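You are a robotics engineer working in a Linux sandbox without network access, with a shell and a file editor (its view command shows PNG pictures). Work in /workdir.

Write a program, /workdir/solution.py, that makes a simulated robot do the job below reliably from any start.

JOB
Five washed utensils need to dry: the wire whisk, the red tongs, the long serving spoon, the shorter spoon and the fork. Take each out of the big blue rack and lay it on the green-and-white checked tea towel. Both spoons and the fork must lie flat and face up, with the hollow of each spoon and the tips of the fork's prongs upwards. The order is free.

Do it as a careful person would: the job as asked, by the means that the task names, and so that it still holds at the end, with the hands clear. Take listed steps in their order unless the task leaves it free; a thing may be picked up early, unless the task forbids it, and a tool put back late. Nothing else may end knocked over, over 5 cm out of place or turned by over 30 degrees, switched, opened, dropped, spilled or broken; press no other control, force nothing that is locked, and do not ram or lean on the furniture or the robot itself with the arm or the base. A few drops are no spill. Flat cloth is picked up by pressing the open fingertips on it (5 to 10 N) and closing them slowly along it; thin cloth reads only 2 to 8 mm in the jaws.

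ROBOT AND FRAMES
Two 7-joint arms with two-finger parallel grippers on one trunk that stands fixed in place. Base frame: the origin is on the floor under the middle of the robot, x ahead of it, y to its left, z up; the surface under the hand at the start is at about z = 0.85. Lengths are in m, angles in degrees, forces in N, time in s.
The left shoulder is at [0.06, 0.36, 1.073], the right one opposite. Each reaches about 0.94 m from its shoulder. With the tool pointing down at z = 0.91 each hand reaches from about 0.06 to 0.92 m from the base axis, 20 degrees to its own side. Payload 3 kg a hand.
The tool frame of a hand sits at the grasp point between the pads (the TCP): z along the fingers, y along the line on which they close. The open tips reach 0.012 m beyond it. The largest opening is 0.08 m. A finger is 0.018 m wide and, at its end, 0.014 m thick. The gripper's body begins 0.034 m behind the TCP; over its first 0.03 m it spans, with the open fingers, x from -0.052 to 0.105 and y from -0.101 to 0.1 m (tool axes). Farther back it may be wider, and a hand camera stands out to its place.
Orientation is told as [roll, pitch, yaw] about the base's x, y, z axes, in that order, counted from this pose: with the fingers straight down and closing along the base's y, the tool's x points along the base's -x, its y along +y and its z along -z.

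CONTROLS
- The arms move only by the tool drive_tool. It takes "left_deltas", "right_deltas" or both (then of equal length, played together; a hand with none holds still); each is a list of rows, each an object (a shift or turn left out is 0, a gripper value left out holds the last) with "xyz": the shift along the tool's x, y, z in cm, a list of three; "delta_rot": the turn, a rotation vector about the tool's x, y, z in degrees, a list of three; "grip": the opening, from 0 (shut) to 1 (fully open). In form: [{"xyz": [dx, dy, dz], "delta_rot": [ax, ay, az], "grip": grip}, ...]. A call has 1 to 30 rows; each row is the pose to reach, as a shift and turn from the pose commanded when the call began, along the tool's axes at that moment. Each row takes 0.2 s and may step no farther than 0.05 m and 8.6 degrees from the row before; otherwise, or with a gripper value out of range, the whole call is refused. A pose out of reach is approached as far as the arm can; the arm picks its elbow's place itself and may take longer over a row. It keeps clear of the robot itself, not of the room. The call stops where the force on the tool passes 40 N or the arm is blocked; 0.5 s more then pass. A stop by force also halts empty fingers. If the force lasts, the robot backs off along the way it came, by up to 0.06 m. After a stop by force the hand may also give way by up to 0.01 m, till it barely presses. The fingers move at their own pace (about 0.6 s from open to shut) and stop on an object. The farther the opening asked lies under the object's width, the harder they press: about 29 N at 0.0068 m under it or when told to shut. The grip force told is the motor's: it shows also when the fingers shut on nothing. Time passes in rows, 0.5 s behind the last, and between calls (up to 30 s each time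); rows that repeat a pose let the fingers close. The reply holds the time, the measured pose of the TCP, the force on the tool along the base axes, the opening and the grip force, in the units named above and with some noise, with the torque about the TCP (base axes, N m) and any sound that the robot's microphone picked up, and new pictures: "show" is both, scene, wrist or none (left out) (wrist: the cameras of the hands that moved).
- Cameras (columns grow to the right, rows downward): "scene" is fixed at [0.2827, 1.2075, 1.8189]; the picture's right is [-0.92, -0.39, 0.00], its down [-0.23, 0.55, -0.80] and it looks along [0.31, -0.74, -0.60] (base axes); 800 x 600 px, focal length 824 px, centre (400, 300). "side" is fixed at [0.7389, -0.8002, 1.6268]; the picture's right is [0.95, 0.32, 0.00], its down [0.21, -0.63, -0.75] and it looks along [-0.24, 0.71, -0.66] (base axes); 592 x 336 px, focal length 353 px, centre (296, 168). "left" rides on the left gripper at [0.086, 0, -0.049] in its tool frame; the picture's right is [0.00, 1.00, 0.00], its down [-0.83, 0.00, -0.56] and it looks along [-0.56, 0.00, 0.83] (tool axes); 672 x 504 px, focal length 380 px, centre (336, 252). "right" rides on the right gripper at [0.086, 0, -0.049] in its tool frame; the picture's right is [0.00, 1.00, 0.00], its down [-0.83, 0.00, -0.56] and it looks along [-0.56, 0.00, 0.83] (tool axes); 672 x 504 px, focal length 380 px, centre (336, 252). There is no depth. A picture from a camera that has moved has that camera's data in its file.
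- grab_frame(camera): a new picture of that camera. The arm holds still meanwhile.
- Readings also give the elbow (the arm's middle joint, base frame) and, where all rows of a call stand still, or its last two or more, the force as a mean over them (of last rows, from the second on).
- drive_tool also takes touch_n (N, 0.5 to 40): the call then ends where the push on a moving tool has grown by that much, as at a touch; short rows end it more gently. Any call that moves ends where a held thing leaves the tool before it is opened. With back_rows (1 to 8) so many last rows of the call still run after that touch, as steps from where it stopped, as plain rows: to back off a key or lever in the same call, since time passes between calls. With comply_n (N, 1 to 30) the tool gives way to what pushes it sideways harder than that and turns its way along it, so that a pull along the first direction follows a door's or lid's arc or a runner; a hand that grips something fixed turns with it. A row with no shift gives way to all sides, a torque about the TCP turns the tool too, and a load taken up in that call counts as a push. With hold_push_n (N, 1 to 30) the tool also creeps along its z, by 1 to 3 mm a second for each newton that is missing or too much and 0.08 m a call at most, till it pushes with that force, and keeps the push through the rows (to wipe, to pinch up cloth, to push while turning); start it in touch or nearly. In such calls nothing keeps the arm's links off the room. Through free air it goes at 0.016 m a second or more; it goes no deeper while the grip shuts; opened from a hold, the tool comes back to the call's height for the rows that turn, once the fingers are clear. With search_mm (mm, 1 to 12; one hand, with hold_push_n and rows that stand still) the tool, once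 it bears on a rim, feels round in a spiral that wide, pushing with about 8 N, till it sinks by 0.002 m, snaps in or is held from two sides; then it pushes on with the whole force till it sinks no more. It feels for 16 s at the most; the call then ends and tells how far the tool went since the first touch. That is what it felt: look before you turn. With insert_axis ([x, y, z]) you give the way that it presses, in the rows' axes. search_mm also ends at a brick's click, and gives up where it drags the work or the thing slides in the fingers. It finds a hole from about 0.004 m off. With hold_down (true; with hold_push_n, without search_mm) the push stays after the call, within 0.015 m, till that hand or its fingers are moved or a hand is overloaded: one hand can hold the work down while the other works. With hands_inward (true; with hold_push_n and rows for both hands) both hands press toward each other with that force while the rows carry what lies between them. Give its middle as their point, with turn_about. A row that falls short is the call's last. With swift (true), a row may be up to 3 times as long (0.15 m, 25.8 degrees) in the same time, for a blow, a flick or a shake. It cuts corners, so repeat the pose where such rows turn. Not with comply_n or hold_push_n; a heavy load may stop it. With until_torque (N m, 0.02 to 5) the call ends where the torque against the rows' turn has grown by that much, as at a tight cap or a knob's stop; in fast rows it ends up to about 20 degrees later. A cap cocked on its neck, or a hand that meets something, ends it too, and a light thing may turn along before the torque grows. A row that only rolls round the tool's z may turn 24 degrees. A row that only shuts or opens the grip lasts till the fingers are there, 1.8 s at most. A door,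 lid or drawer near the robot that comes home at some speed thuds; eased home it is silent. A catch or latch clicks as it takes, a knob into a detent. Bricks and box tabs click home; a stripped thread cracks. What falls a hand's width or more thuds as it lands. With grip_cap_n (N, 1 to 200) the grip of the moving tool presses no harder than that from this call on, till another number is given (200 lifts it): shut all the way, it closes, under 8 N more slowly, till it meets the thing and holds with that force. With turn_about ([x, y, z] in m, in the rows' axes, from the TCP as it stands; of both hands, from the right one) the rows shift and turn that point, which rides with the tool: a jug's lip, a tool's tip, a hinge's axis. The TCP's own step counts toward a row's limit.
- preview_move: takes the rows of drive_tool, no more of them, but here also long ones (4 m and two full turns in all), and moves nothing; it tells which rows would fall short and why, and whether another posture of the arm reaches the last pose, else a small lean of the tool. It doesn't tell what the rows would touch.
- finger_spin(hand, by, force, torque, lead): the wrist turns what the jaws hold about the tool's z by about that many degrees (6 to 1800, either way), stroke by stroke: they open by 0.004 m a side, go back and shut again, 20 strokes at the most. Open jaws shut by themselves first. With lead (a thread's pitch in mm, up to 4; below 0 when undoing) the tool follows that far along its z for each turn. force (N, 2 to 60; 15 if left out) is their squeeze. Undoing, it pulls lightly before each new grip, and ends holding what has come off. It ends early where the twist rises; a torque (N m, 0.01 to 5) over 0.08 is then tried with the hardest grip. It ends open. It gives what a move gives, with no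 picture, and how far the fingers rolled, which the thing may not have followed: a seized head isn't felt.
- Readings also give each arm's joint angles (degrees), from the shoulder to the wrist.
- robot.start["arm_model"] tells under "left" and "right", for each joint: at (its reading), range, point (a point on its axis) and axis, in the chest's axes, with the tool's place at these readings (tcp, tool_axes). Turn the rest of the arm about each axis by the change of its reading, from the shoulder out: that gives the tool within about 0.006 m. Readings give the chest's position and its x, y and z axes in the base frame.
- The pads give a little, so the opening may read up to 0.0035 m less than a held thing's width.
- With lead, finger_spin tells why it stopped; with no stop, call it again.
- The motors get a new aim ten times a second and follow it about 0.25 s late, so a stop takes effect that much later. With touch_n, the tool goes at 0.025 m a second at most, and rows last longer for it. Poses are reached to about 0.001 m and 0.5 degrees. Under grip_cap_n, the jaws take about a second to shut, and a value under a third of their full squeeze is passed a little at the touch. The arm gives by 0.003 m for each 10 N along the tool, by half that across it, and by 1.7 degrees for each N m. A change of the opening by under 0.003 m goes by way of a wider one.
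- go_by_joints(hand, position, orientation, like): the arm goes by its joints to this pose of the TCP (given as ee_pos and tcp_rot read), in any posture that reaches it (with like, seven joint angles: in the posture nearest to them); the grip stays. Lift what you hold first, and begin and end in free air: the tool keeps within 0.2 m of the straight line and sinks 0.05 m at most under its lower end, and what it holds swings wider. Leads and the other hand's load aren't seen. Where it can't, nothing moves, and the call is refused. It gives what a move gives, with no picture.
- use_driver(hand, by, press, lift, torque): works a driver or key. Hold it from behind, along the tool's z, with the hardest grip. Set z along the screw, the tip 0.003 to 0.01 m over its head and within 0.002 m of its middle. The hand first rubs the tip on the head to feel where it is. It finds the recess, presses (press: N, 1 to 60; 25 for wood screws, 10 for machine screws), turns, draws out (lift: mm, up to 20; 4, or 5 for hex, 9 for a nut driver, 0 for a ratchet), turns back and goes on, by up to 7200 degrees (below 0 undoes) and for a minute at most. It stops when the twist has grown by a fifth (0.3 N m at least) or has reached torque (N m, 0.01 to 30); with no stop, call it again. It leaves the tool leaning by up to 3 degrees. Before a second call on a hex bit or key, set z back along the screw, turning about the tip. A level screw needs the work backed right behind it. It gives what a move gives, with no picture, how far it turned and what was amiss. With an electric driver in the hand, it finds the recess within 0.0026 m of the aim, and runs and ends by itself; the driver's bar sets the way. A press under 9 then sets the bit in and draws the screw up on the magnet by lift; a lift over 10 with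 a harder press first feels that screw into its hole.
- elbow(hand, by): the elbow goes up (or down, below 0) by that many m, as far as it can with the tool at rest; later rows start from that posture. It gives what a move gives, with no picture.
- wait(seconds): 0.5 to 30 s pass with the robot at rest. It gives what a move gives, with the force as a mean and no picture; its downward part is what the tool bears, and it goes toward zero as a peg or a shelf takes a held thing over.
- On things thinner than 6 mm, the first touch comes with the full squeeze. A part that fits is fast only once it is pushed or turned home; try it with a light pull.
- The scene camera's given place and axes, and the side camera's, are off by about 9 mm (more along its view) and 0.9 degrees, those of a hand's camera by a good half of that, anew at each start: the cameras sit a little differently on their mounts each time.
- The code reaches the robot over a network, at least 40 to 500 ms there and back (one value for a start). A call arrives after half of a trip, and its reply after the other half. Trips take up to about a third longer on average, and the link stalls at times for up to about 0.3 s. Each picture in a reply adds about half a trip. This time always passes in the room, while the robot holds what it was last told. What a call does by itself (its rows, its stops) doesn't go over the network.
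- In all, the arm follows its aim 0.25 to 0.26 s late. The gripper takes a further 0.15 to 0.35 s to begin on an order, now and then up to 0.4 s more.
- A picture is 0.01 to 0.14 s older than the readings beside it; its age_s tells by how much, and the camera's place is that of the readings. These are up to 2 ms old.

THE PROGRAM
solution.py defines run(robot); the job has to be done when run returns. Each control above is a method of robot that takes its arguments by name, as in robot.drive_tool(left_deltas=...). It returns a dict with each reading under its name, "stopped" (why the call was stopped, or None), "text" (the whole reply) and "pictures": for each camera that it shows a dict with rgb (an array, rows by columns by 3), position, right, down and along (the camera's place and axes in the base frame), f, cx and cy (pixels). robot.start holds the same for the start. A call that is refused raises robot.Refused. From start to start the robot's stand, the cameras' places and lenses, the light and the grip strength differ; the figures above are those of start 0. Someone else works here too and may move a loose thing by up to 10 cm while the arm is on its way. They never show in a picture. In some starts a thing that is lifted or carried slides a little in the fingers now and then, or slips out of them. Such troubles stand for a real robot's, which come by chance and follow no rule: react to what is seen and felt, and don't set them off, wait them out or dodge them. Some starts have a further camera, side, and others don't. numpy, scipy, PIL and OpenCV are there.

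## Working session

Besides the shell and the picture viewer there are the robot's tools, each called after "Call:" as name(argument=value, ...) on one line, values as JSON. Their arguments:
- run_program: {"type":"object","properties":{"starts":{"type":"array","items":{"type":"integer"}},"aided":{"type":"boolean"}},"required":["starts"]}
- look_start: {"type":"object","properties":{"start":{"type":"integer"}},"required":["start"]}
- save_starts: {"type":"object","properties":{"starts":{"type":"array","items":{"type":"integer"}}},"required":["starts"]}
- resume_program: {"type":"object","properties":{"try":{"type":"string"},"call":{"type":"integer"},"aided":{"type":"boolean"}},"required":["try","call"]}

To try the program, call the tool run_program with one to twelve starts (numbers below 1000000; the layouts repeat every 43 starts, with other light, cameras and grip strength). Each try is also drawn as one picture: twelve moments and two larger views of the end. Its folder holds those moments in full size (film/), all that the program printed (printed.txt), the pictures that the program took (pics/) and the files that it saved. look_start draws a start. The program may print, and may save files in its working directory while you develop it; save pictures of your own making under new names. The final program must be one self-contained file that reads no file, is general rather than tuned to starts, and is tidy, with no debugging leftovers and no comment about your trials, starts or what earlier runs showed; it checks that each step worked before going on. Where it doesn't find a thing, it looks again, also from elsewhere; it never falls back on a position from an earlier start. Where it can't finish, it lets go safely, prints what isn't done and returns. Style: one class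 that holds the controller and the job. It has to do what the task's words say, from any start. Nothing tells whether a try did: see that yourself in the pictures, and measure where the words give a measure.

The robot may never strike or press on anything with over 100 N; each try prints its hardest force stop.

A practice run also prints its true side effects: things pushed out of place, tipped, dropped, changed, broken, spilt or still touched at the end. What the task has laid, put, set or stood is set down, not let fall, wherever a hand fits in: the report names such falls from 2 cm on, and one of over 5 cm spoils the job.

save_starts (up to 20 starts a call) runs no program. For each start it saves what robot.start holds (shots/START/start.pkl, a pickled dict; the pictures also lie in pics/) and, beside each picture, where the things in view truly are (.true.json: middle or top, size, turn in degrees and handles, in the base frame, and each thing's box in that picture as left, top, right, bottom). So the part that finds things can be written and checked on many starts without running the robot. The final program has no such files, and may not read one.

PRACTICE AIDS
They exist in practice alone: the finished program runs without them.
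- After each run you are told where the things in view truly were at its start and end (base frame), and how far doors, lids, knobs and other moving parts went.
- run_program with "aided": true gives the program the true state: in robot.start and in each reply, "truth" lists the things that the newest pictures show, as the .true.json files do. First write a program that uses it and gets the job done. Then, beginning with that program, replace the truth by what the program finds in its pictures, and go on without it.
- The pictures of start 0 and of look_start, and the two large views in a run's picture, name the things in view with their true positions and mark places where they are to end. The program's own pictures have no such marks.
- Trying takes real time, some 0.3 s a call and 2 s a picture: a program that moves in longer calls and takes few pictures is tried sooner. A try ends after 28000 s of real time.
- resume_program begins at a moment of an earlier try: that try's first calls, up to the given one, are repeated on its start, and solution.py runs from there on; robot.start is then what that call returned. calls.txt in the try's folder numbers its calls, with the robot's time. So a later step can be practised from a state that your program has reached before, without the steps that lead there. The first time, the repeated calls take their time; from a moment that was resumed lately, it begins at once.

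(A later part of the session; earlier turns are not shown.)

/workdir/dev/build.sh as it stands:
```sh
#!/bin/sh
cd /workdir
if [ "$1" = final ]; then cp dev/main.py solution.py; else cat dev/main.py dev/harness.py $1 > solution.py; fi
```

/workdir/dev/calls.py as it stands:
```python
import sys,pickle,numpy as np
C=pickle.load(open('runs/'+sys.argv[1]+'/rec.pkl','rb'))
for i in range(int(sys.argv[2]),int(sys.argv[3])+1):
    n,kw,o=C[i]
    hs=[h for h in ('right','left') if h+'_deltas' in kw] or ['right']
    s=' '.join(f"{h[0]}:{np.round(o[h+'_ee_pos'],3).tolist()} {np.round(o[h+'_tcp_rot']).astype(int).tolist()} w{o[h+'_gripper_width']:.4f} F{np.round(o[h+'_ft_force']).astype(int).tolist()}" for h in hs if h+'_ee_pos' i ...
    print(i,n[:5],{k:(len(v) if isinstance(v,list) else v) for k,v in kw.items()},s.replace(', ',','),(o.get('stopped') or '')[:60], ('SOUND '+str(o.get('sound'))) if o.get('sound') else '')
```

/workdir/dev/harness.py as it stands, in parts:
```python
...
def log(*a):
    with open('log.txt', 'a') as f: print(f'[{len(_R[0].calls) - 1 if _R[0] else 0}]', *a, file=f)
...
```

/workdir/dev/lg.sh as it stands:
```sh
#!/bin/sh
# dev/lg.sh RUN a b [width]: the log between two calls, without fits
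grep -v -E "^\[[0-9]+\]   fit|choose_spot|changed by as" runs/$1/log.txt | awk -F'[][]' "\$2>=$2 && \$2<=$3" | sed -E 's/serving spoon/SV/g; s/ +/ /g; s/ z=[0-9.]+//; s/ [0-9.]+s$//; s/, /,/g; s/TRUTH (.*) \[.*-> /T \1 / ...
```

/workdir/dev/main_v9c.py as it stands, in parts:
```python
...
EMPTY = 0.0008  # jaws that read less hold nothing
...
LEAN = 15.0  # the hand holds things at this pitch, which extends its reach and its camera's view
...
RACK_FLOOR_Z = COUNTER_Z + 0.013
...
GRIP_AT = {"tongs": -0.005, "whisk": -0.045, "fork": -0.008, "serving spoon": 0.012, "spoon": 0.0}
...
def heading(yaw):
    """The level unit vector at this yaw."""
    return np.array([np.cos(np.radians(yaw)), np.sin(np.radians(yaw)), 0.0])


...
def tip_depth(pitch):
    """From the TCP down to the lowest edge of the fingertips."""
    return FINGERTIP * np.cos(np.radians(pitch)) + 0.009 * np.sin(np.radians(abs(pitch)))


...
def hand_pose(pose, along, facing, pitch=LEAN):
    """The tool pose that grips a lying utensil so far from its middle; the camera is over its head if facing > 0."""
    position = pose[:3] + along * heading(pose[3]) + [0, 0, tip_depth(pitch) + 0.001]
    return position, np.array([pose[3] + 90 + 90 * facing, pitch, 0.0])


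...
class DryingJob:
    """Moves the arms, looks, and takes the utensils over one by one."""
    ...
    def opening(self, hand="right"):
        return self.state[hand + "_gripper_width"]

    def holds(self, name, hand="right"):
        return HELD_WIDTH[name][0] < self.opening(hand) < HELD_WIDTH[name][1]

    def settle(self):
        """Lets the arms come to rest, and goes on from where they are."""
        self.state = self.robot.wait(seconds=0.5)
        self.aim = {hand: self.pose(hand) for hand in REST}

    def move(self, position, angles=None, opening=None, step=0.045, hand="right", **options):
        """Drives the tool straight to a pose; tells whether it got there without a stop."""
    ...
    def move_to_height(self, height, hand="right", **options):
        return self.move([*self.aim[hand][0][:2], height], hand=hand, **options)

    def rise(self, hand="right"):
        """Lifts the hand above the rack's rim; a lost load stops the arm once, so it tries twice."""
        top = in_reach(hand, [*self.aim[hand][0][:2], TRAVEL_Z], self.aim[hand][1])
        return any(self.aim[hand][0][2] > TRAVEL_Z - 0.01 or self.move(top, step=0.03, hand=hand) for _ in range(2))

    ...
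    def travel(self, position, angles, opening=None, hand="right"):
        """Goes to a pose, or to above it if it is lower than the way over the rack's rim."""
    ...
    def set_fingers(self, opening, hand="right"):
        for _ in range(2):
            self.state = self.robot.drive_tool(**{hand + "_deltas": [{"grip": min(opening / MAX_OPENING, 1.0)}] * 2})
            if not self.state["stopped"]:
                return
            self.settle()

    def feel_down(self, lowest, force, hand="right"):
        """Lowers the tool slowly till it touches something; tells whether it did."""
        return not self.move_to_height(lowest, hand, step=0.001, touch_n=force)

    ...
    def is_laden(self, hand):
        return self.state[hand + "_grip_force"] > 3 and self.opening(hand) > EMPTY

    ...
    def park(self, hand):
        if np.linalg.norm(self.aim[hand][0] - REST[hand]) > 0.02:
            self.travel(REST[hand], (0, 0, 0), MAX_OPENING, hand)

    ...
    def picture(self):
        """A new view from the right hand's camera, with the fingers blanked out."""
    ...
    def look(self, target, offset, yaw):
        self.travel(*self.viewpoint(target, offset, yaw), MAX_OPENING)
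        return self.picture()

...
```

```bash
cd /workdir; dev/lg.sh 028_start11 130 644 175 | grep -v -E "glance|choose_nudge .* None"
```

```text
[132] pick (SV 1) -> (0.012 1) w=0.0085
[132] DROP SV 12
[134] T SV [0.479,-0.338,0.879] -8.0 tilt 13
[141] search SV:0.88 whisk:0.91 spoon:0.85 | {SV:[0.4788,-0.3386,0.8726,352.5,-1.2,0.] whisk:[0.6372,-0.3278,0.8634,265.3,-0.9,0.] spoon:[0.4199,-0.3276,0.863,269.8,-0.2,0.]}
[150] examine SV 0.86 tilt 14/13 | [0.4788,-0.3386,0.8726,352.5,-1.2,0.] [0.4775,-0.341,0.8678,352.2,3.6,-13.2]
[161] T SV [0.478,-0.334,0.881] -16.0 tilt 6
[161] pick (SV 1) -> None w=0.0002
[162] T SV [0.477,-0.335,1.029] -16.0 tilt 24
[163] T SV [0.422,-0.355,0.874] -114.0 tilt 17
[163] T spoon [0.383,-0.334,0.872] -59.0 tilt 8
[168] search SV:0.75 whisk:0.93 spoon:0.88 | {SV:[0.4256,-0.3454,0.8611,243.9,0.6,0.] whisk:[0.6366,-0.328,0.8642,265.1,-1.2,0.] spoon:[0.3835,-0.3342,0.8646,302.2,-0.5,0.]}
[178] examine SV 0.80 tilt 11/17 | [0.4256,-0.3454,0.8611,243.9,0.6,0.] [0.4252,-0.3533,0.8617,245.5,0.9,11.2]
[188] T SV [0.424,-0.355,0.875] -111.0 tilt 24
[189] T SV [0.426,-0.356,0.9] -105.0 tilt 90
[190] T SV [0.426,-0.356,1.022] -105.0 tilt 90
[190] pick (SV 1) -> None w=0.0019
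[191] T SV [0.425,-0.355,1.151] -105.0 tilt 91
[192] T SV [0.425,-0.354,1.147] -111.0 tilt 63
[194] T SV [0.426,-0.355,1.024] -111.0 tilt 63
[199] T SV [0.427,-0.355,0.889] -106.0 tilt 61
[201] T SV [0.411,-0.355,0.874] -89.0 tilt 0
[201] T spoon [0.38,-0.334,0.872] -52.0 tilt 12
[210] search SV:0.75 whisk:0.91 spoon:0.88 | {SV:[0.4113,-0.3532,0.8621,270.6,-0.4,0.] whisk:[0.6368,-0.3277,0.8642,265.2,-0.9,0.] spoon:[0.3818,-0.335,0.8624,309.3,-0.1,0.]}
[219] examine SV 0.87 tilt 1/0 | [0.4113,-0.3532,0.8621,270.6,-0.4,0.] [0.4108,-0.3576,0.8624,270.6,-0.5,-1.2]
[231] pick (whisk 1) -> (-0.045 1) w=0.0193
[245] set_down (whisk right) -> True w=0.0332
[248] choose_nudge (spoon) -> ([0.45,-0.365,0.883] [0.,0.,0.] 0.025 False) w=0.0799
[254] T SV [0.404,-0.359,0.874] -89.0 tilt 17
[254] T spoon [0.36,-0.334,0.872] -54.0 tilt 5
[255] nudge (spoon 0.025 False) -> None w=0.0000
[262] search SV:0.79 spoon:0.83 | {SV:[0.4041,-0.3597,0.8591,268.9,2.6,0.] spoon:[0.3608,-0.3339,0.8627,306.2,0.9,0.]}
[271] examine SV 0.77 tilt 11/17 | [0.4041,-0.3597,0.8591,268.9,2.6,0.] [0.4067,-0.3574,0.8611,270.3,1.4,10.8]
[282] T spoon [0.361,-0.334,0.872] -54.0 tilt 14
[283] pick (SV 1) -> (-0.028 1) w=0.0115
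[285] T SV [0.518,-0.344,1.144] 10.0 tilt 23
[286] T SV [0.517,-0.342,1.142] 15.0 tilt 91
[289] T SV [0.4,-0.355,1.133] -92.0 tilt 65
[292] T SV [0.402,-0.352,0.921] -91.0 tilt 64
[297] T SV [0.407,-0.355,0.883] -80.0 tilt 61
[299] T SV [0.4,-0.358,0.874] -73.0 tilt 13
[308] search SV:0.80 spoon:0.80 | {SV:[0.4001,-0.3582,0.861,285.7,2.2,0.] spoon:[0.3601,-0.3318,0.8629,308.6,0.2,0.]}
[317] examine SV 0.82 tilt 13/13 | [0.4001,-0.3582,0.861,285.7,2.2,0.] [0.4028,-0.3563,0.8621,287.,0.2,13.4]
[317] choose_nudge (SV) -> ([0.372,-0.425,0.884] [180.,0.,0.] 0.075 False) w=0.0799
[323] T SV [0.437,-0.356,0.874] -59.0 tilt 14
[324] nudge (SV 0.075 False) -> None w=0.0000
[331] search SV:0.87 spoon:0.81 | {SV:[0.4386,-0.3567,0.8654,301.9,-2.2,0.] spoon:[0.3611,-0.3328,0.8646,308.5,-1.2,0.]}
[340] examine SV 0.89 tilt 11/14 | [0.4386,-0.3567,0.8654,301.9,-2.2,0.] [0.4353,-0.3555,0.862,301.6,0.9,-11.3]
[350] T SV [0.437,-0.356,0.875] -60.0 tilt 22
[352] pick (SV 1) -> (0.024 1) w=0.0073
[354] T SV [0.464,-0.361,1.152] 2.0 tilt 89
[356] T SV [0.439,-0.357,1.161] -72.0 tilt 120
[363] T SV [0.403,-0.362,0.874] -73.0 tilt 17
[363] T spoon [0.359,-0.334,0.872] -52.0 tilt 5
[372] search SV:0.76 spoon:0.83 | {SV:[0.4023,-0.3609,0.8621,284.7,1.9,0.] spoon:[0.3596,-0.3333,0.862,308.3,1.2,0.]}
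[381] examine SV 0.82 tilt 17/17 | [0.4023,-0.3609,0.8621,284.7,1.9,0.] [0.4061,-0.3605,0.8627,286.3,0.3,16.7]
[381] choose_nudge (SV) -> ([0.393,-0.414,0.887] [196.287,0.,0.] 0.055 False) w=0.0798
[382] SHORT row 6 (row 6: joint 3,7 at its end; short by 0.014 m and 3.0 degre
[385] SHORT row 2 (row 2: joint 3,7 at its end; short by 0.023 m and 1.0 degre
[388] relax (right) -> None w=0.0000
[392] T SV [0.404,-0.362,0.874] -74.0 tilt 12
[392] T spoon [0.358,-0.334,0.872] -52.0 tilt 0
[393] T spoon [0.356,-0.336,0.873] -51.0 tilt 17
[394] T SV [0.449,-0.357,0.874] -78.0 tilt 14
[394] T spoon [0.359,-0.386,0.878] -1.0 tilt 18
[395] nudge (SV 0.055 False) -> None w=0.0000
[396] T spoon [0.359,-0.386,0.872] -1.0 tilt 17
[402] search SV:0.89 spoon:0.79 | {SV:[0.4501,-0.3595,0.865,283.6,-1.,0.] spoon:[0.3584,-0.3863,0.8621,358.8,0.8,0.]}
[411] examine SV 0.88 tilt 12/14 | [0.4501,-0.3595,0.865,283.6,-1.,0.] [0.447,-0.3557,0.8621,283.,0.8,-12.]
[423] T SV [0.446,-0.357,1.017] -86.0 tilt 90
[423] pick (SV 1) -> None w=0.0023
[425] T SV [0.442,-0.355,1.146] -97.0 tilt 122
[434] T SV [0.441,-0.352,0.882] -86.0 tilt 112
[434] T spoon [0.359,-0.382,0.872] -1.0 tilt 3
[443] search SV:0.57 spoon:0.80 | {SV:[0.4476,-0.3546,0.8657,276.9,1.1,0.] spoon:[0.3578,-0.3821,0.8823,-0.4,-7.8,180.]}
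[452] examine spoon 0.82 tilt 5/3 | [0.3578,-0.3821,0.8823,-0.4,-7.8,180.] [0.3576,-0.3831,0.8623,-0.7,-0.3,-4.8]
[459] search SV:0.43 | {SV:[0.4583,0.2207,0.8603,5.4,9.,6.]}
[468] examine SV 0.48 tilt 3/112 | [0.4476,-0.3546,0.8657,276.9,1.1,0.] [0.4484,-0.3554,0.8708,279.,-2.,2.7]
[475] SHORT row 12 (row 12: the arm is stretched; short by 0.008 m and 7.0 degrees)
[478] SHORT row 1 (row 1: the arm is stretched; short by 0.037 m and 0.0 degrees)
[481] relax (right) -> None w=0.0796
[484] examine SV 0.35 tilt 15/112 FALSE | [0.4583,0.2207,0.8603,5.4,9.,6.] [0.4609,0.2164,0.888,3.1,5.5,-14.2]
[490] search SV:0.46 | {SV:[0.3906,-0.5616,0.881,181.,-5.3,180.]}
[496] search SV:0.45 | {SV:[0.496,0.1465,0.8507,191.3,4.1,-3.]}
[506] examine SV 0.18 tilt 12/112 FALSE | [0.3906,-0.5616,0.881,181.,-5.3,180.] [0.3759,-0.5628,0.858,178.7,-3.5,-11.7]
[516] examine SV 0.36 tilt 32/112 FALSE | [0.496,0.1465,0.8507,191.3,4.1,-3.] [0.4796,0.1447,0.8501,188.3,8.4,-30.8]
[527] T SV [0.438,-0.353,0.874] -87.0 tilt 2
[527] T spoon [0.357,-0.382,0.884] -1.0 tilt 11
[528] T SV [0.451,-0.353,0.874] -95.0 tilt 17
[528] pick (spoon -1) -> (0 -1) w=0.0048
[528] DROP spoon 24
[530] T SV [0.457,-0.354,0.874] -95.0 tilt 14
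[530] T spoon [0.356,-0.37,0.873] -4.0 tilt 177
[530] STOP the held thing left the tool; the co [0.3793,-0.3773,1.1507] [0.3,-0.9,-1.1] 0.0001
[537] search SV:0.91 spoon:0.78 | {SV:[0.4576,-0.353,0.8646,266.4,-0.8,0.] spoon:[0.3586,-0.3689,0.8599,358.7,-0.6,0.]}
[546] examine SV 0.91 tilt 11/14 | [0.4576,-0.353,0.8646,266.4,-0.8,0.] [0.4562,-0.3516,0.8619,265.7,0.8,-10.7]
[555] examine spoon 0.84 tilt 177/177 | [0.3586,-0.3689,0.8599,358.7,-0.6,0.] [0.3642,-0.3701,0.8814,356.,2.6,181.3]
[562] SHORT row 6 (row 6: the arm would meet the robot's body; short by 0.008 m and 0.0 degrees)
[563] pick (spoon -1) -> None w=0.0339
[570] search SV:0.90 spoon:0.77 | {SV:[0.458,-0.3531,0.864,266.2,-1.1,0.] spoon:[0.3576,-0.369,0.8643,358.4,2.1,0.]}
[579] examine SV 0.91 tilt 13/14 | [0.458,-0.3531,0.864,266.2,-1.1,0.] [0.4555,-0.3517,0.8619,265.7,0.7,-12.7]
[588] examine spoon 0.85 tilt 177/177 | [0.3576,-0.369,0.8643,358.4,2.1,0.] [0.3637,-0.3701,0.8811,355.8,2.8,181.3]
[595] SHORT row 5 (row 5: the arm would meet the robot's body; short by 0.004 m and 0.0 degrees)
[596] pick (spoon -1) -> None w=0.0491
[603] search SV:0.91 spoon:0.76 | {SV:[0.458,-0.3523,0.8642,266.2,-1.,0.] spoon:[0.3586,-0.3689,0.8556,358.8,-2.,0.]}
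[612] examine SV 0.91 tilt 12/14 | [0.458,-0.3523,0.8642,266.2,-1.,0.] [0.4555,-0.352,0.8618,265.6,0.5,-12.4]
[613] SHORT row 7 (row 7: joint 2,4 at its end; short by 0.003 m and 1.0 degre
[621] examine spoon 0.85 tilt 177/177 | [0.3586,-0.3689,0.8556,358.8,-2.,0.] [0.3627,-0.3702,0.8811,355.9,2.8,181.6]
[632] T SV [0.454,-0.353,0.898] -103.0 tilt 88
[633] pick (SV 1) -> None w=0.0022
[635] T SV [0.453,-0.352,1.15] -107.0 tilt 120
[642] T SV [0.465,-0.35,0.873] -98.0 tilt 179
[644] END clock 1500.2 cpu 342 {'tongs': 0,'fork': 1,'SV': 179,'whisk': 4,'spoon': 177}
```

```bash
cd /workdir; python3 dev/calls.py 028_start11 150 162 | cut -c1-130;  python3 dev/calls.py 028_start11 556 563 | cut -c1-150; cat > dev/exp13.py <<'E'

# practice: how can a rocked spoon be gripped
def _run(robot):
    LIMIT[0] = 900
    job = DryingJob(robot); job.park('left'); job.settle()
    seed = int(robot.start['right_ee_pos'][0] * 1e4); rnd = np.random.default_rng(seed)
    c = np.array(robot.truth['blue cup rack']['centre']); job.look(np.array([*c[:2], 0.86]), np.array([0, 0, 0.45]), 90.0)
    def see(name): job.picture(); return robot.truth[name]
    def grip(name, along, roll, aside):
        t = robot.truth[name]; yaw = t['yaw']; angles = (yaw + 180, LEAN, roll); opening = 2 * (0.005 + abs(aside) + 0.01)
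        position = np.array([*t['centre'][:2], RACK_FLOOR_Z + tip_depth(LEAN) + 0.001 + (opening / 2 + 0.012) * abs(np.sin(np.radians(roll)))]) + along * heading(yaw) + aside * heading(yaw + 270)
        job.move(position + [0, 0, 0.04], angles, opening, step=0.02); job.settle(); job.move(position + [0, 0, 0.005], angles, step=0.005, touch_n=4)
        touched = job.feel_down(position[2] - 0.006, 2.5); z = job.aim['right'][0][2]
        job.move_to_height(z + 0.0015); job.set_fingers(0.0); w0 = job.opening(); t1 = robot.truth[name]['tilt']
        job.move_to_height(z + 0.02, step=0.005); job.move(job.aim['right'][0] + [0, 0, 0.04], (yaw + 180, LEAN, 0), step=0.02); u = see(name)
        return f"touch {touched} {z - position[2]:.4f} w {w0} {job.opening()} tilt {t['tilt']} {t1} {u['tilt']} z {u['centre'][2]}"
    def put(home, roll):
        p, a = home; a = (a[0], LEAN, roll); job.move(p + [0, 0, 0.03], a, step=0.01); job.settle(); job.feel_down(p[2] - 0.008, 2.5); job.move_to_height(job.aim['right'][0][2] + 0.003)
        job.set_fingers(0.016); job.set_fingers(0.028); job.move_to_height(p[2] + 0.06, step=0.008)
    trials = [(0, 0), (0, 0.008), (0, -0.008), (8, 0), (8, 0.008), (8, -0.008), (14, 0), (14, 0.008), (14, -0.008)]
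    for name in ('serving spoon', 'spoon'):
        t = robot.truth[name]; home = hand_pose(np.array([*t['centre'][:2], RACK_FLOOR_Z, t['yaw'], 0, 0]), GRIP_AT[name], 1)
        job.travel(*home, 0.04); log('EXP', name, 'flat', grip(name, GRIP_AT[name], 0, 0))
        for k in rnd.permutation(len(trials))[:9 if name != 'spoon' else 6]:
            if not job.holds(name): break
            side = rnd.choice([-1, 1]); put(home, 17 * side); t = see(name)
            if t['tilt'] > 30: break
            roll, aside = trials[k]
            log('EXP', name, 'side', side, 'roll', roll, 'aside', aside, grip(name, GRIP_AT[name], roll * side * (t['tilt'] > 8), aside * side))
            if not job.holds(name):
                if job.opening() > EMPTY: put(home, -40 * side)
                else: job.set_fingers(0.03)
                t = see(name); log('EXP  righted', t['tilt'])
                if t['tilt'] > 30: break
                log('EXP  again', grip(name, GRIP_AT[name], 0, 0))
        if job.is_laden('right'): put(home, 0)
        job.rise()
E
dev/build.sh dev/exp13.py
```

```text
150 grab_ {'camera': 'right'}   
151 drive {'right_deltas': 18} r:[0.533,-0.303,1.048] [0,1,38] w0.0794 F[0,1,0]  
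152 drive {'right_deltas': 18} r:[0.491,-0.339,1.02] [0,15,172] w0.0794 F[1,-1,0]  
153 drive {'right_deltas': 4} r:[0.491,-0.34,0.95] [0,15,172] w0.0794 F[1,1,0]  
154 wait {'seconds': 0.5} r:[0.492,-0.339,0.949] [0,15,172] w0.0794 F[-1,0,0]  
155 grab_ {'camera': 'right'}   
156 drive {'right_deltas': 4} r:[0.494,-0.339,0.937] [0,15,172] w0.0335 F[-1,0,0]  
157 drive {'right_deltas': 12, 'touch_n': 4} r:[0.493,-0.338,0.882] [0,15,172] w0.0335 F[0,0,-1]  
158 drive {'right_deltas': 12, 'touch_n': 2.5} r:[0.493,-0.338,0.877] [0,15,172] w0.0335 F[-1,1,0] stopped in row 7 (right hand): 
159 wait {'seconds': 0.5} r:[0.493,-0.338,0.877] [0,15,172] w0.0335 F[0,0,-1]  
160 drive {'right_deltas': 1} r:[0.493,-0.338,0.878] [0,15,172] w0.0335 F[0,-1,0]  
161 drive {'right_deltas': 2} r:[0.493,-0.338,0.878] [0,15,172] w0.0002 F[0,0,-1]  
162 drive {'right_deltas': 5} r:[0.492,-0.339,1.019] [0,15,172] w0.0002 F[0,0,-2]  
556 drive {'right_deltas': 17} r:[0.367,-0.326,1.039] [0,-6,42] w0.0796 F[0,0,1]  
557 drive {'right_deltas': 17} r:[0.329,-0.367,1.021] [0,0,176] w0.0796 F[1,0,1]  
558 drive {'right_deltas': 4} r:[0.329,-0.368,0.947] [0,0,176] w0.0796 F[0,0,0]  
559 wait {'seconds': 0.5} r:[0.329,-0.368,0.947] [0,0,176] w0.0796 F[0,-1,-1]  
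560 grab_ {'camera': 'right'}   
561 drive {'right_deltas': 4} r:[0.329,-0.366,0.936] [0,0,177] w0.0339 F[0,0,0]  
562 drive {'right_deltas': 11, 'touch_n': 4} r:[0.329,-0.366,0.914] [0,0,177] w0.0339 F[0,1,0]  
563 wait {'seconds': 0.5} r:[0.329,-0.366,0.914] [0,0,177] w0.0339 F[0,-1,1]  
```

Call:
run_program(starts=[18,11,35,22], aided=true)

```text
start 18: the program ran to its end; ended at 482 s after 297 calls; force stops 0; side effects: none; picture: runs/029_start18/film.png
truly, at the start (base frame, m): whisk middle [0.68, -0.28, 0.89], turned -90.0 degrees; checked tea towel middle [0.524, 0.2, 0.858]; tongs middle [0.625, -0.275, 0.878], turned -90.0 degrees; serving spoon middle [0.54, -0.28, 0.874], turned -90.0 degrees; spoon middle [0.47, -0.28, 0.872], turned -90.0 degrees; fork middle [0.4, -0.28, 0.874], turned -90.0 degrees; blue cup rack middle [0.54, -0.3, 0.901], turned -90.0 degrees; saucer middle [0.875, -0.426, 0.879], turned -89.0 degrees; saucer middle [0.875, -0.425, 0.872], turned -78.0 degrees; saucer middle [0.875, -0.425, 0.866], turned -93.0 degrees; saucer middle [0.875, -0.425, 0.86], turned -75.0 degrees; right bench drawer middle [0.468, -0.283, 0.713], slid to 0.0 (shut 0.0, open 0.4); spray bottle trigger middle [1.02, -0.333, 1.075], turned to -0.0 degrees (shut 0.0, open 20.0)
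truly, at the end (base frame, m): whisk middle [0.68, -0.28, 0.89], turned -90.0 degrees; checked tea towel middle [0.524, 0.2, 0.858]; tongs middle [0.625, -0.275, 0.878], turned -90.0 degrees; serving spoon middle [0.543, -0.276, 0.874], turned -88.0 degrees; spoon middle [0.469, -0.276, 0.872], turned -90.0 degrees; fork middle [0.4, -0.28, 0.874], turned -90.0 degrees; blue cup rack middle [0.54, -0.3, 0.901], turned -90.0 degrees; right bench drawer middle [0.468, -0.283, 0.713], slid to 0.0 (shut 0.0, open 0.4)
truly, parts that move: right bench drawer slides from 0 (shut) to 400 (open) mm: 0 at the start, 0 to 0 on the way, 0 at the end; spray bottle trigger turns from 0 (shut) to 20 (open) degrees: -0 at the start, -0 to -0 on the way, -0 at the end

start 11: the program ran to its end; ended at 301 s after 219 calls; force stops 2, the hardest at 40 N; side effects: dessert spoon tipped; picture: runs/029_start11/film.png
truly, at the start (base frame, m): whisk middle [0.63, -0.33, 0.89], turned -90.0 degrees; checked tea towel middle [0.474, 0.15, 0.858]; tongs middle [0.575, -0.325, 0.878], turned -90.0 degrees; serving spoon middle [0.49, -0.33, 0.874], turned -90.0 degrees; spoon middle [0.42, -0.33, 0.872], turned -90.0 degrees; fork middle [0.35, -0.33, 0.874], turned -90.0 degrees; blue cup rack middle [0.49, -0.35, 0.901], turned -90.0 degrees; wine glass middle [0.84, -0.06, 0.952], turned -90.0 degrees; used side plate middle [0.86, -0.2, 0.86], turned -90.0 degrees; tumbler middle [0.79, 0.2, 0.896], turned -90.0 degrees; saucer middle [0.825, -0.476, 0.879], turned -89.0 degrees; saucer middle [0.825, -0.475, 0.872], turned -78.0 degrees; spray bottle trigger middle [0.97, -0.383, 1.075], turned to -0.0 degrees (shut 0.0, open 20.0); saucer middle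 [0.825, -0.475, 0.866], turned -93.0 degrees
truly, at the end (base frame, m): whisk middle [0.63, -0.33, 0.89], turned -90.0 degrees; checked tea towel middle [0.474, 0.15, 0.858]; tongs middle [0.575, -0.325, 0.878], turned -90.0 degrees; serving spoon middle [0.5, -0.326, 0.877], turned -85.0 degrees; spoon middle [0.421, -0.328, 0.873], turned -76.0 degrees; fork middle [0.35, -0.33, 0.874], turned -90.0 degrees; blue cup rack middle [0.49, -0.35, 0.901], turned -90.0 degrees; right bench drawer middle [0.418, -0.333, 0.713], slid to 0.0 (shut 0.0, open 0.4); tea-stained mug middle [0.562, 0.71, 0.897], turned 85.0 degrees
truly, parts that move: spray bottle trigger turns from 0 (shut) to 20 (open) degrees: -0 at the start, -0 to -0 on the way, -0 at the end; right bench drawer slides from 0 (shut) to 400 (open) mm: 0 at the start, 0 to 0 on the way, 0 at the end

start 35: the program ran to its end; ended at 623 s after 421 calls; force stops 0; side effects: none; picture: runs/029_start35/film.png
truly, at the start (base frame, m): whisk middle [0.63, -0.43, 0.89], turned -90.0 degrees; checked tea towel middle [0.474, 0.05, 0.858]; tongs middle [0.575, -0.425, 0.878], turned -90.0 degrees; serving spoon middle [0.49, -0.43, 0.874], turned -90.0 degrees; spoon middle [0.42, -0.43, 0.872], turned -90.0 degrees; fork middle [0.35, -0.43, 0.874], turned -90.0 degrees; blue cup rack middle [0.49, -0.45, 0.901], turned -90.0 degrees; tumbler middle [0.79, 0.1, 0.896], turned -90.0 degrees; espresso cup middle [0.78, -0.05, 0.878], turned -110.0 degrees; mug middle [0.83, 0.252, 0.897], turned -90.0 degrees; milk pan middle [0.63, 0.49, 0.899], turned 90.0 degrees; wine glass middle [0.84, -0.16, 0.952], turned -90.0 degrees
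truly, at the end (base frame, m): whisk middle [0.633, -0.429, 0.89], turned -89.0 degrees; checked tea towel middle [0.474, 0.05, 0.858]; tongs middle [0.58, -0.425, 0.878], turned -88.0 degrees; serving spoon middle [0.488, -0.431, 0.874], turned -91.0 degrees; spoon middle [0.414, -0.428, 0.872], turned -96.0 degrees; fork middle [0.35, -0.43, 0.874], turned -90.0 degrees; blue cup rack middle [0.49, -0.45, 0.901], turned -90.0 degrees; right bench drawer middle [0.418, -0.433, 0.713], slid to 0.0 (shut 0.0, open 0.4); tea-stained mug middle [0.562, 0.61, 0.897], turned 85.0 degrees
truly, parts that move: right bench drawer slides from 0 (shut) to 400 (open) mm: 0 at the start, 0 to 0 on the way, 0 at the end

start 22: the program ran to its end; ended at 302 s after 194 calls; force stops 1, the hardest at 40 N; side effects: none; picture: runs/029_start22/film.png
truly, at the start (base frame, m): whisk middle [0.63, -0.48, 0.89], turned -90.0 degrees; checked tea towel middle [0.474, 0.0, 0.858]; tongs middle [0.575, -0.475, 0.878], turned -90.0 degrees; serving spoon middle [0.49, -0.48, 0.874], turned -90.0 degrees; spoon middle [0.42, -0.48, 0.872], turned -90.0 degrees; fork middle [0.35, -0.48, 0.874], turned -90.0 degrees; blue cup rack middle [0.49, -0.5, 0.901], turned -90.0 degrees
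truly, at the end (base frame, m): whisk middle [0.63, -0.48, 0.89], turned -90.0 degrees; checked tea towel middle [0.474, 0.0, 0.858]; tongs middle [0.575, -0.475, 0.878], turned -90.0 degrees; serving spoon middle [0.487, -0.541, 0.874], turned -93.0 degrees; spoon middle [0.421, -0.48, 0.872], turned -89.0 degrees; fork middle [0.35, -0.48, 0.874], turned -90.0 degrees; blue cup rack middle [0.49, -0.5, 0.901], turned -90.0 degrees; right bench drawer middle [0.418, -0.483, 0.713], slid to 0.0 (shut 0.0, open 0.4); tea-stained mug middle [0.562, 0.56, 0.897], turned 85.0 degrees
truly, parts that move: right bench drawer slides from 0 (shut) to 400 (open) mm: 0 at the start, 0 to 0 on the way, 0 at the end
```

```bash
cd /workdir; grep EXP runs/029_*/log.txt | cut -c1-220
```

```text
runs/029_start11/log.txt:[17] EXP serving spoon flat touch True -0.0008 w 0.0085 0.0085 tilt 0 1 0 z 0.931
runs/029_start11/log.txt:[39] EXP serving spoon side 1 roll 8 aside 0.008 touch True -0.0008 w 0.0017 0.0017 tilt 14 83 90 z 0.941
runs/029_start11/log.txt:[49] EXP  righted 35
runs/029_start11/log.txt:[62] EXP spoon flat touch True -0.0006 w 0.0063 0.0063 tilt 0 0 1 z 0.932
runs/029_start11/log.txt:[84] EXP spoon side 1 roll 0 aside -0.008 touch True -0.0007 w 0.0059 0.0059 tilt 14 15 15 z 0.93
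runs/029_start11/log.txt:[106] EXP spoon side 1 roll 14 aside 0 touch True -0.0009 w 0.0059 0.0059 tilt 14 1 12 z 0.93
runs/029_start11/log.txt:[128] EXP spoon side 1 roll 0 aside 0.008 touch True -0.0007 w 0.0061 0.0 tilt 0 16 17 z 0.872
runs/029_start11/log.txt:[131] EXP  righted 17
runs/029_start11/log.txt:[142] EXP  again touch True -0.0008 w 0.0061 0.0061 tilt 17 18 18 z 0.93
runs/029_start11/log.txt:[164] EXP spoon side 1 roll 0 aside 0 touch True -0.0007 w 0.0062 0.0062 tilt 0 2 2 z 0.931
runs/029_start11/log.txt:[186] EXP spoon side 1 roll 8 aside -0.008 touch True -0.0006 w 0.0062 0.0062 tilt 4 13 13 z 0.931
runs/029_start11/log.txt:[208] EXP spoon side 1 roll 14 aside 0.008 touch True -0.0008 w 0.0016 0.0016 tilt 14 78 91 z 0.936
runs/029_start11/log.txt:[218] EXP  righted 177
runs/029_start18/log.txt:[17] EXP serving spoon flat touch True -0.0006 w 0.009 0.009 tilt 0 0 0 z 0.932
runs/029_start18/log.txt:[39] EXP serving spoon side -1 roll 8 aside -0.008 touch True -0.0007 w 0.0085 0.0001 tilt 17 16 17 z 0.874
runs/029_start18/log.txt:[42] EXP  righted 17
runs/029_start18/log.txt:[53] EXP  again touch True -0.0009 w 0.0088 0.0088 tilt 17 13 12 z 0.932
runs/029_start18/log.txt:[75] EXP serving spoon side 1 roll 8 aside 0 touch True -0.0006 w 0.0093 0.0093 tilt 3 1 1 z 0.933
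runs/029_start18/log.txt:[98] EXP serving spoon side -1 roll 8 aside 0.008 touch True 0.0235 w 0.0003 0.0003 tilt 3 3 3 z 0.874
runs/029_start18/log.txt:[101] EXP  righted 3
runs/029_start18/log.txt:[112] EXP  again touch True -0.0009 w 0.0089 0.0089 tilt 3 2 2 z 0.934
runs/029_start18/log.txt:[134] EXP serving spoon side 1 roll 0 aside -0.008 touch True -0.0005 w 0.0087 0.0087 tilt 3 14 14 z 0.932
runs/029_start18/log.txt:[156] EXP serving spoon side 1 roll 0 aside 0.008 touch True -0.0006 w 0.0082 0.0082 tilt 14 17 17 z 0.933
runs/029_start18/log.txt:[178] EXP serving spoon side 1 roll 14 aside 0 touch True -0.0006 w 0.0087 0.0087 tilt 0 1 1 z 0.932
runs/029_start18/log.txt:[201] EXP serving spoon side -1 roll 14 aside 0.008 touch True 0.0230 w 0.0 0.0 tilt 0 0 0 z 0.874
runs/029_start18/log.txt:[204] EXP  righted 0
runs/029_start18/log.txt:[215] EXP  again touch True -0.0006 w 0.0092 0.0092 tilt 0 1 1 z 0.933
runs/029_start18/log.txt:[238] EXP serving spoon side -1 roll 14 aside -0.008 touch True -0.0008 w 0.009 0.0 tilt 17 16 4 z 0.874
runs/029_start18/log.txt:[241] EXP  righted 4
runs/029_start18/log.txt:[252] EXP  again touch True -0.0006 w 0.0088 0.0088 tilt 4 4 4 z 0.932
runs/029_start18/log.txt:[274] EXP serving spoon side -1 roll 0 aside 0 touch True -0.0008 w 0.0088 0.0088 tilt 6 7 7 z 0.934
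runs/029_start18/log.txt:[296] EXP spoon flat touch True -0.0006 w 0.0062 0.0001 tilt 0 5 0 z 0.872
runs/029_start22/log.txt:[18] EXP serving spoon flat touch True 0.0079 w 0.0002 0.0002 tilt 0 3 3 z 0.874
runs/029_start22/log.txt:[31] EXP spoon flat touch True -0.0007 w 0.0062 0.0062 tilt 0 2 2 z 0.93
runs/029_start22/log.txt:[53] EXP spoon side 1 roll 0 aside 0 touch True -0.0006 w 0.0062 0.0062 tilt 14 9 9 z 0.931
runs/029_start22/log.txt:[75] EXP spoon side 1 roll 0 aside 0.008 touch True -0.0007 w 0.0064 0.0064 tilt 14 19 19 z 0.93
runs/029_start22/log.txt:[97] EXP spoon side -1 roll 14 aside 0.008 touch True 0.0034 w 0.0057 0.0057 tilt 4 14 14 z 0.931
runs/029_start22/log.txt:[119] EXP spoon side 1 roll 8 aside 0.008 touch True -0.0005 w 0.0017 0.0017 tilt 14 82 90 z 0.936
runs/029_start22/log.txt:[129] EXP  righted 17
runs/029_start22/log.txt:[140] EXP  again touch True -0.0005 w 0.0062 0.0062 tilt 17 15 16 z 0.931
runs/029_start22/log.txt:[162] EXP spoon side -1 roll 0 aside -0.008 touch True -0.0007 w 0.0061 0.0061 tilt 0 17 16 z 0.931
runs/029_start22/log.txt:[184] EXP spoon side -1 roll 14 aside 0 touch True -0.0007 w 0.0063 0.0063 tilt 0 3 2 z 0.93
runs/029_start35/log.txt:[17] EXP serving spoon flat touch True -0.0007 w 0.0085 0.0085 tilt 0 0 0 z 0.934
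runs/029_start35/log.txt:[39] EXP serving spoon side 1 roll 8 aside 0 touch True -0.0007 w 0.0091 0.0092 tilt 14 9 1 z 0.933
runs/029_start35/log.txt:[61] EXP serving spoon side -1 roll 14 aside -0.008 touch True -0.0010 w 0.0089 0.0084 tilt 17 14 3 z 0.932
runs/029_start35/log.txt:[83] EXP serving spoon side -1 roll 0 aside 0 touch True -0.0004 w 0.0086 0.0085 tilt 17 16 16 z 0.933
runs/029_start35/log.txt:[105] EXP serving spoon side 1 roll 8 aside -0.008 touch True 0.0023 w 0.0087 0.0024 tilt 0 15 88 z 0.936
runs/029_start35/log.txt:[115] EXP  righted 14
runs/029_start35/log.txt:[126] EXP  again touch True -0.0005 w 0.0088 0.0088 tilt 14 13 14 z 0.934
runs/029_start35/log.txt:[148] EXP serving spoon side -1 roll 14 aside 0.008 touch True -0.0006 w 0.0088 0.0088 tilt 3 14 14 z 0.933
runs/029_start35/log.txt:[170] EXP serving spoon side 1 roll 0 aside 0.008 touch True -0.0008 w 0.0085 0.0085 tilt 14 18 18 z 0.934
runs/029_start35/log.txt:[192] EXP serving spoon side -1 roll 14 aside 0 touch True -0.0011 w 0.0088 0.0088 tilt 17 13 1 z 0.932
runs/029_start35/log.txt:[214] EXP serving spoon side -1 roll 8 aside 0.008 touch True -0.0010 w 0.0019 0.0019 tilt 17 80 88 z 0.942
runs/029_start35/log.txt:[225] EXP  righted 0
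runs/029_start35/log.txt:[236] EXP  again touch True -0.0003 w 0.0086 0.0084 tilt 0 0 2 z 0.922
runs/029_start35/log.txt:[257] EXP serving spoon side 1 roll 0 aside -0.008 touch True -0.0007 w 0.0084 0.0084 tilt 17 14 14 z 0.932
runs/029_start35/log.txt:[279] EXP spoon flat touch True -0.0007 w 0.006 0.006 tilt 17 16 16 z 0.93
runs/029_start35/log.txt:[301] EXP spoon side 1 roll 14 aside 0 touch True -0.0005 w 0.0061 0.0062 tilt 0 0 0 z 0.931
runs/029_start35/log.txt:[323] EXP spoon side 1 roll 0 aside 0 touch True -0.0006 w 0.0065 0.0065 tilt 17 12 12 z 0.931
runs/029_start35/log.txt:[345] EXP spoon side -1 roll 8 aside 0 touch True -0.0006 w 0.0064 0.0064 tilt 0 1 1 z 0.931
runs/029_start35/log.txt:[367] EXP spoon side -1 roll 14 aside -0.008 touch True -0.0008 w 0.0063 0.0063 tilt 17 17 5 z 0.93
runs/029_start35/log.txt:[389] EXP spoon side -1 roll 0 aside 0.008 touch True -0.0007 w 0.0065 0.0065 tilt 17 15 15 z 0.93
runs/029_start35/log.txt:[411] EXP spoon side 1 roll 0 aside -0.008 touch True -0.0007 w 0.0065 0.0065 tilt 0 14 14 z 0.931
```

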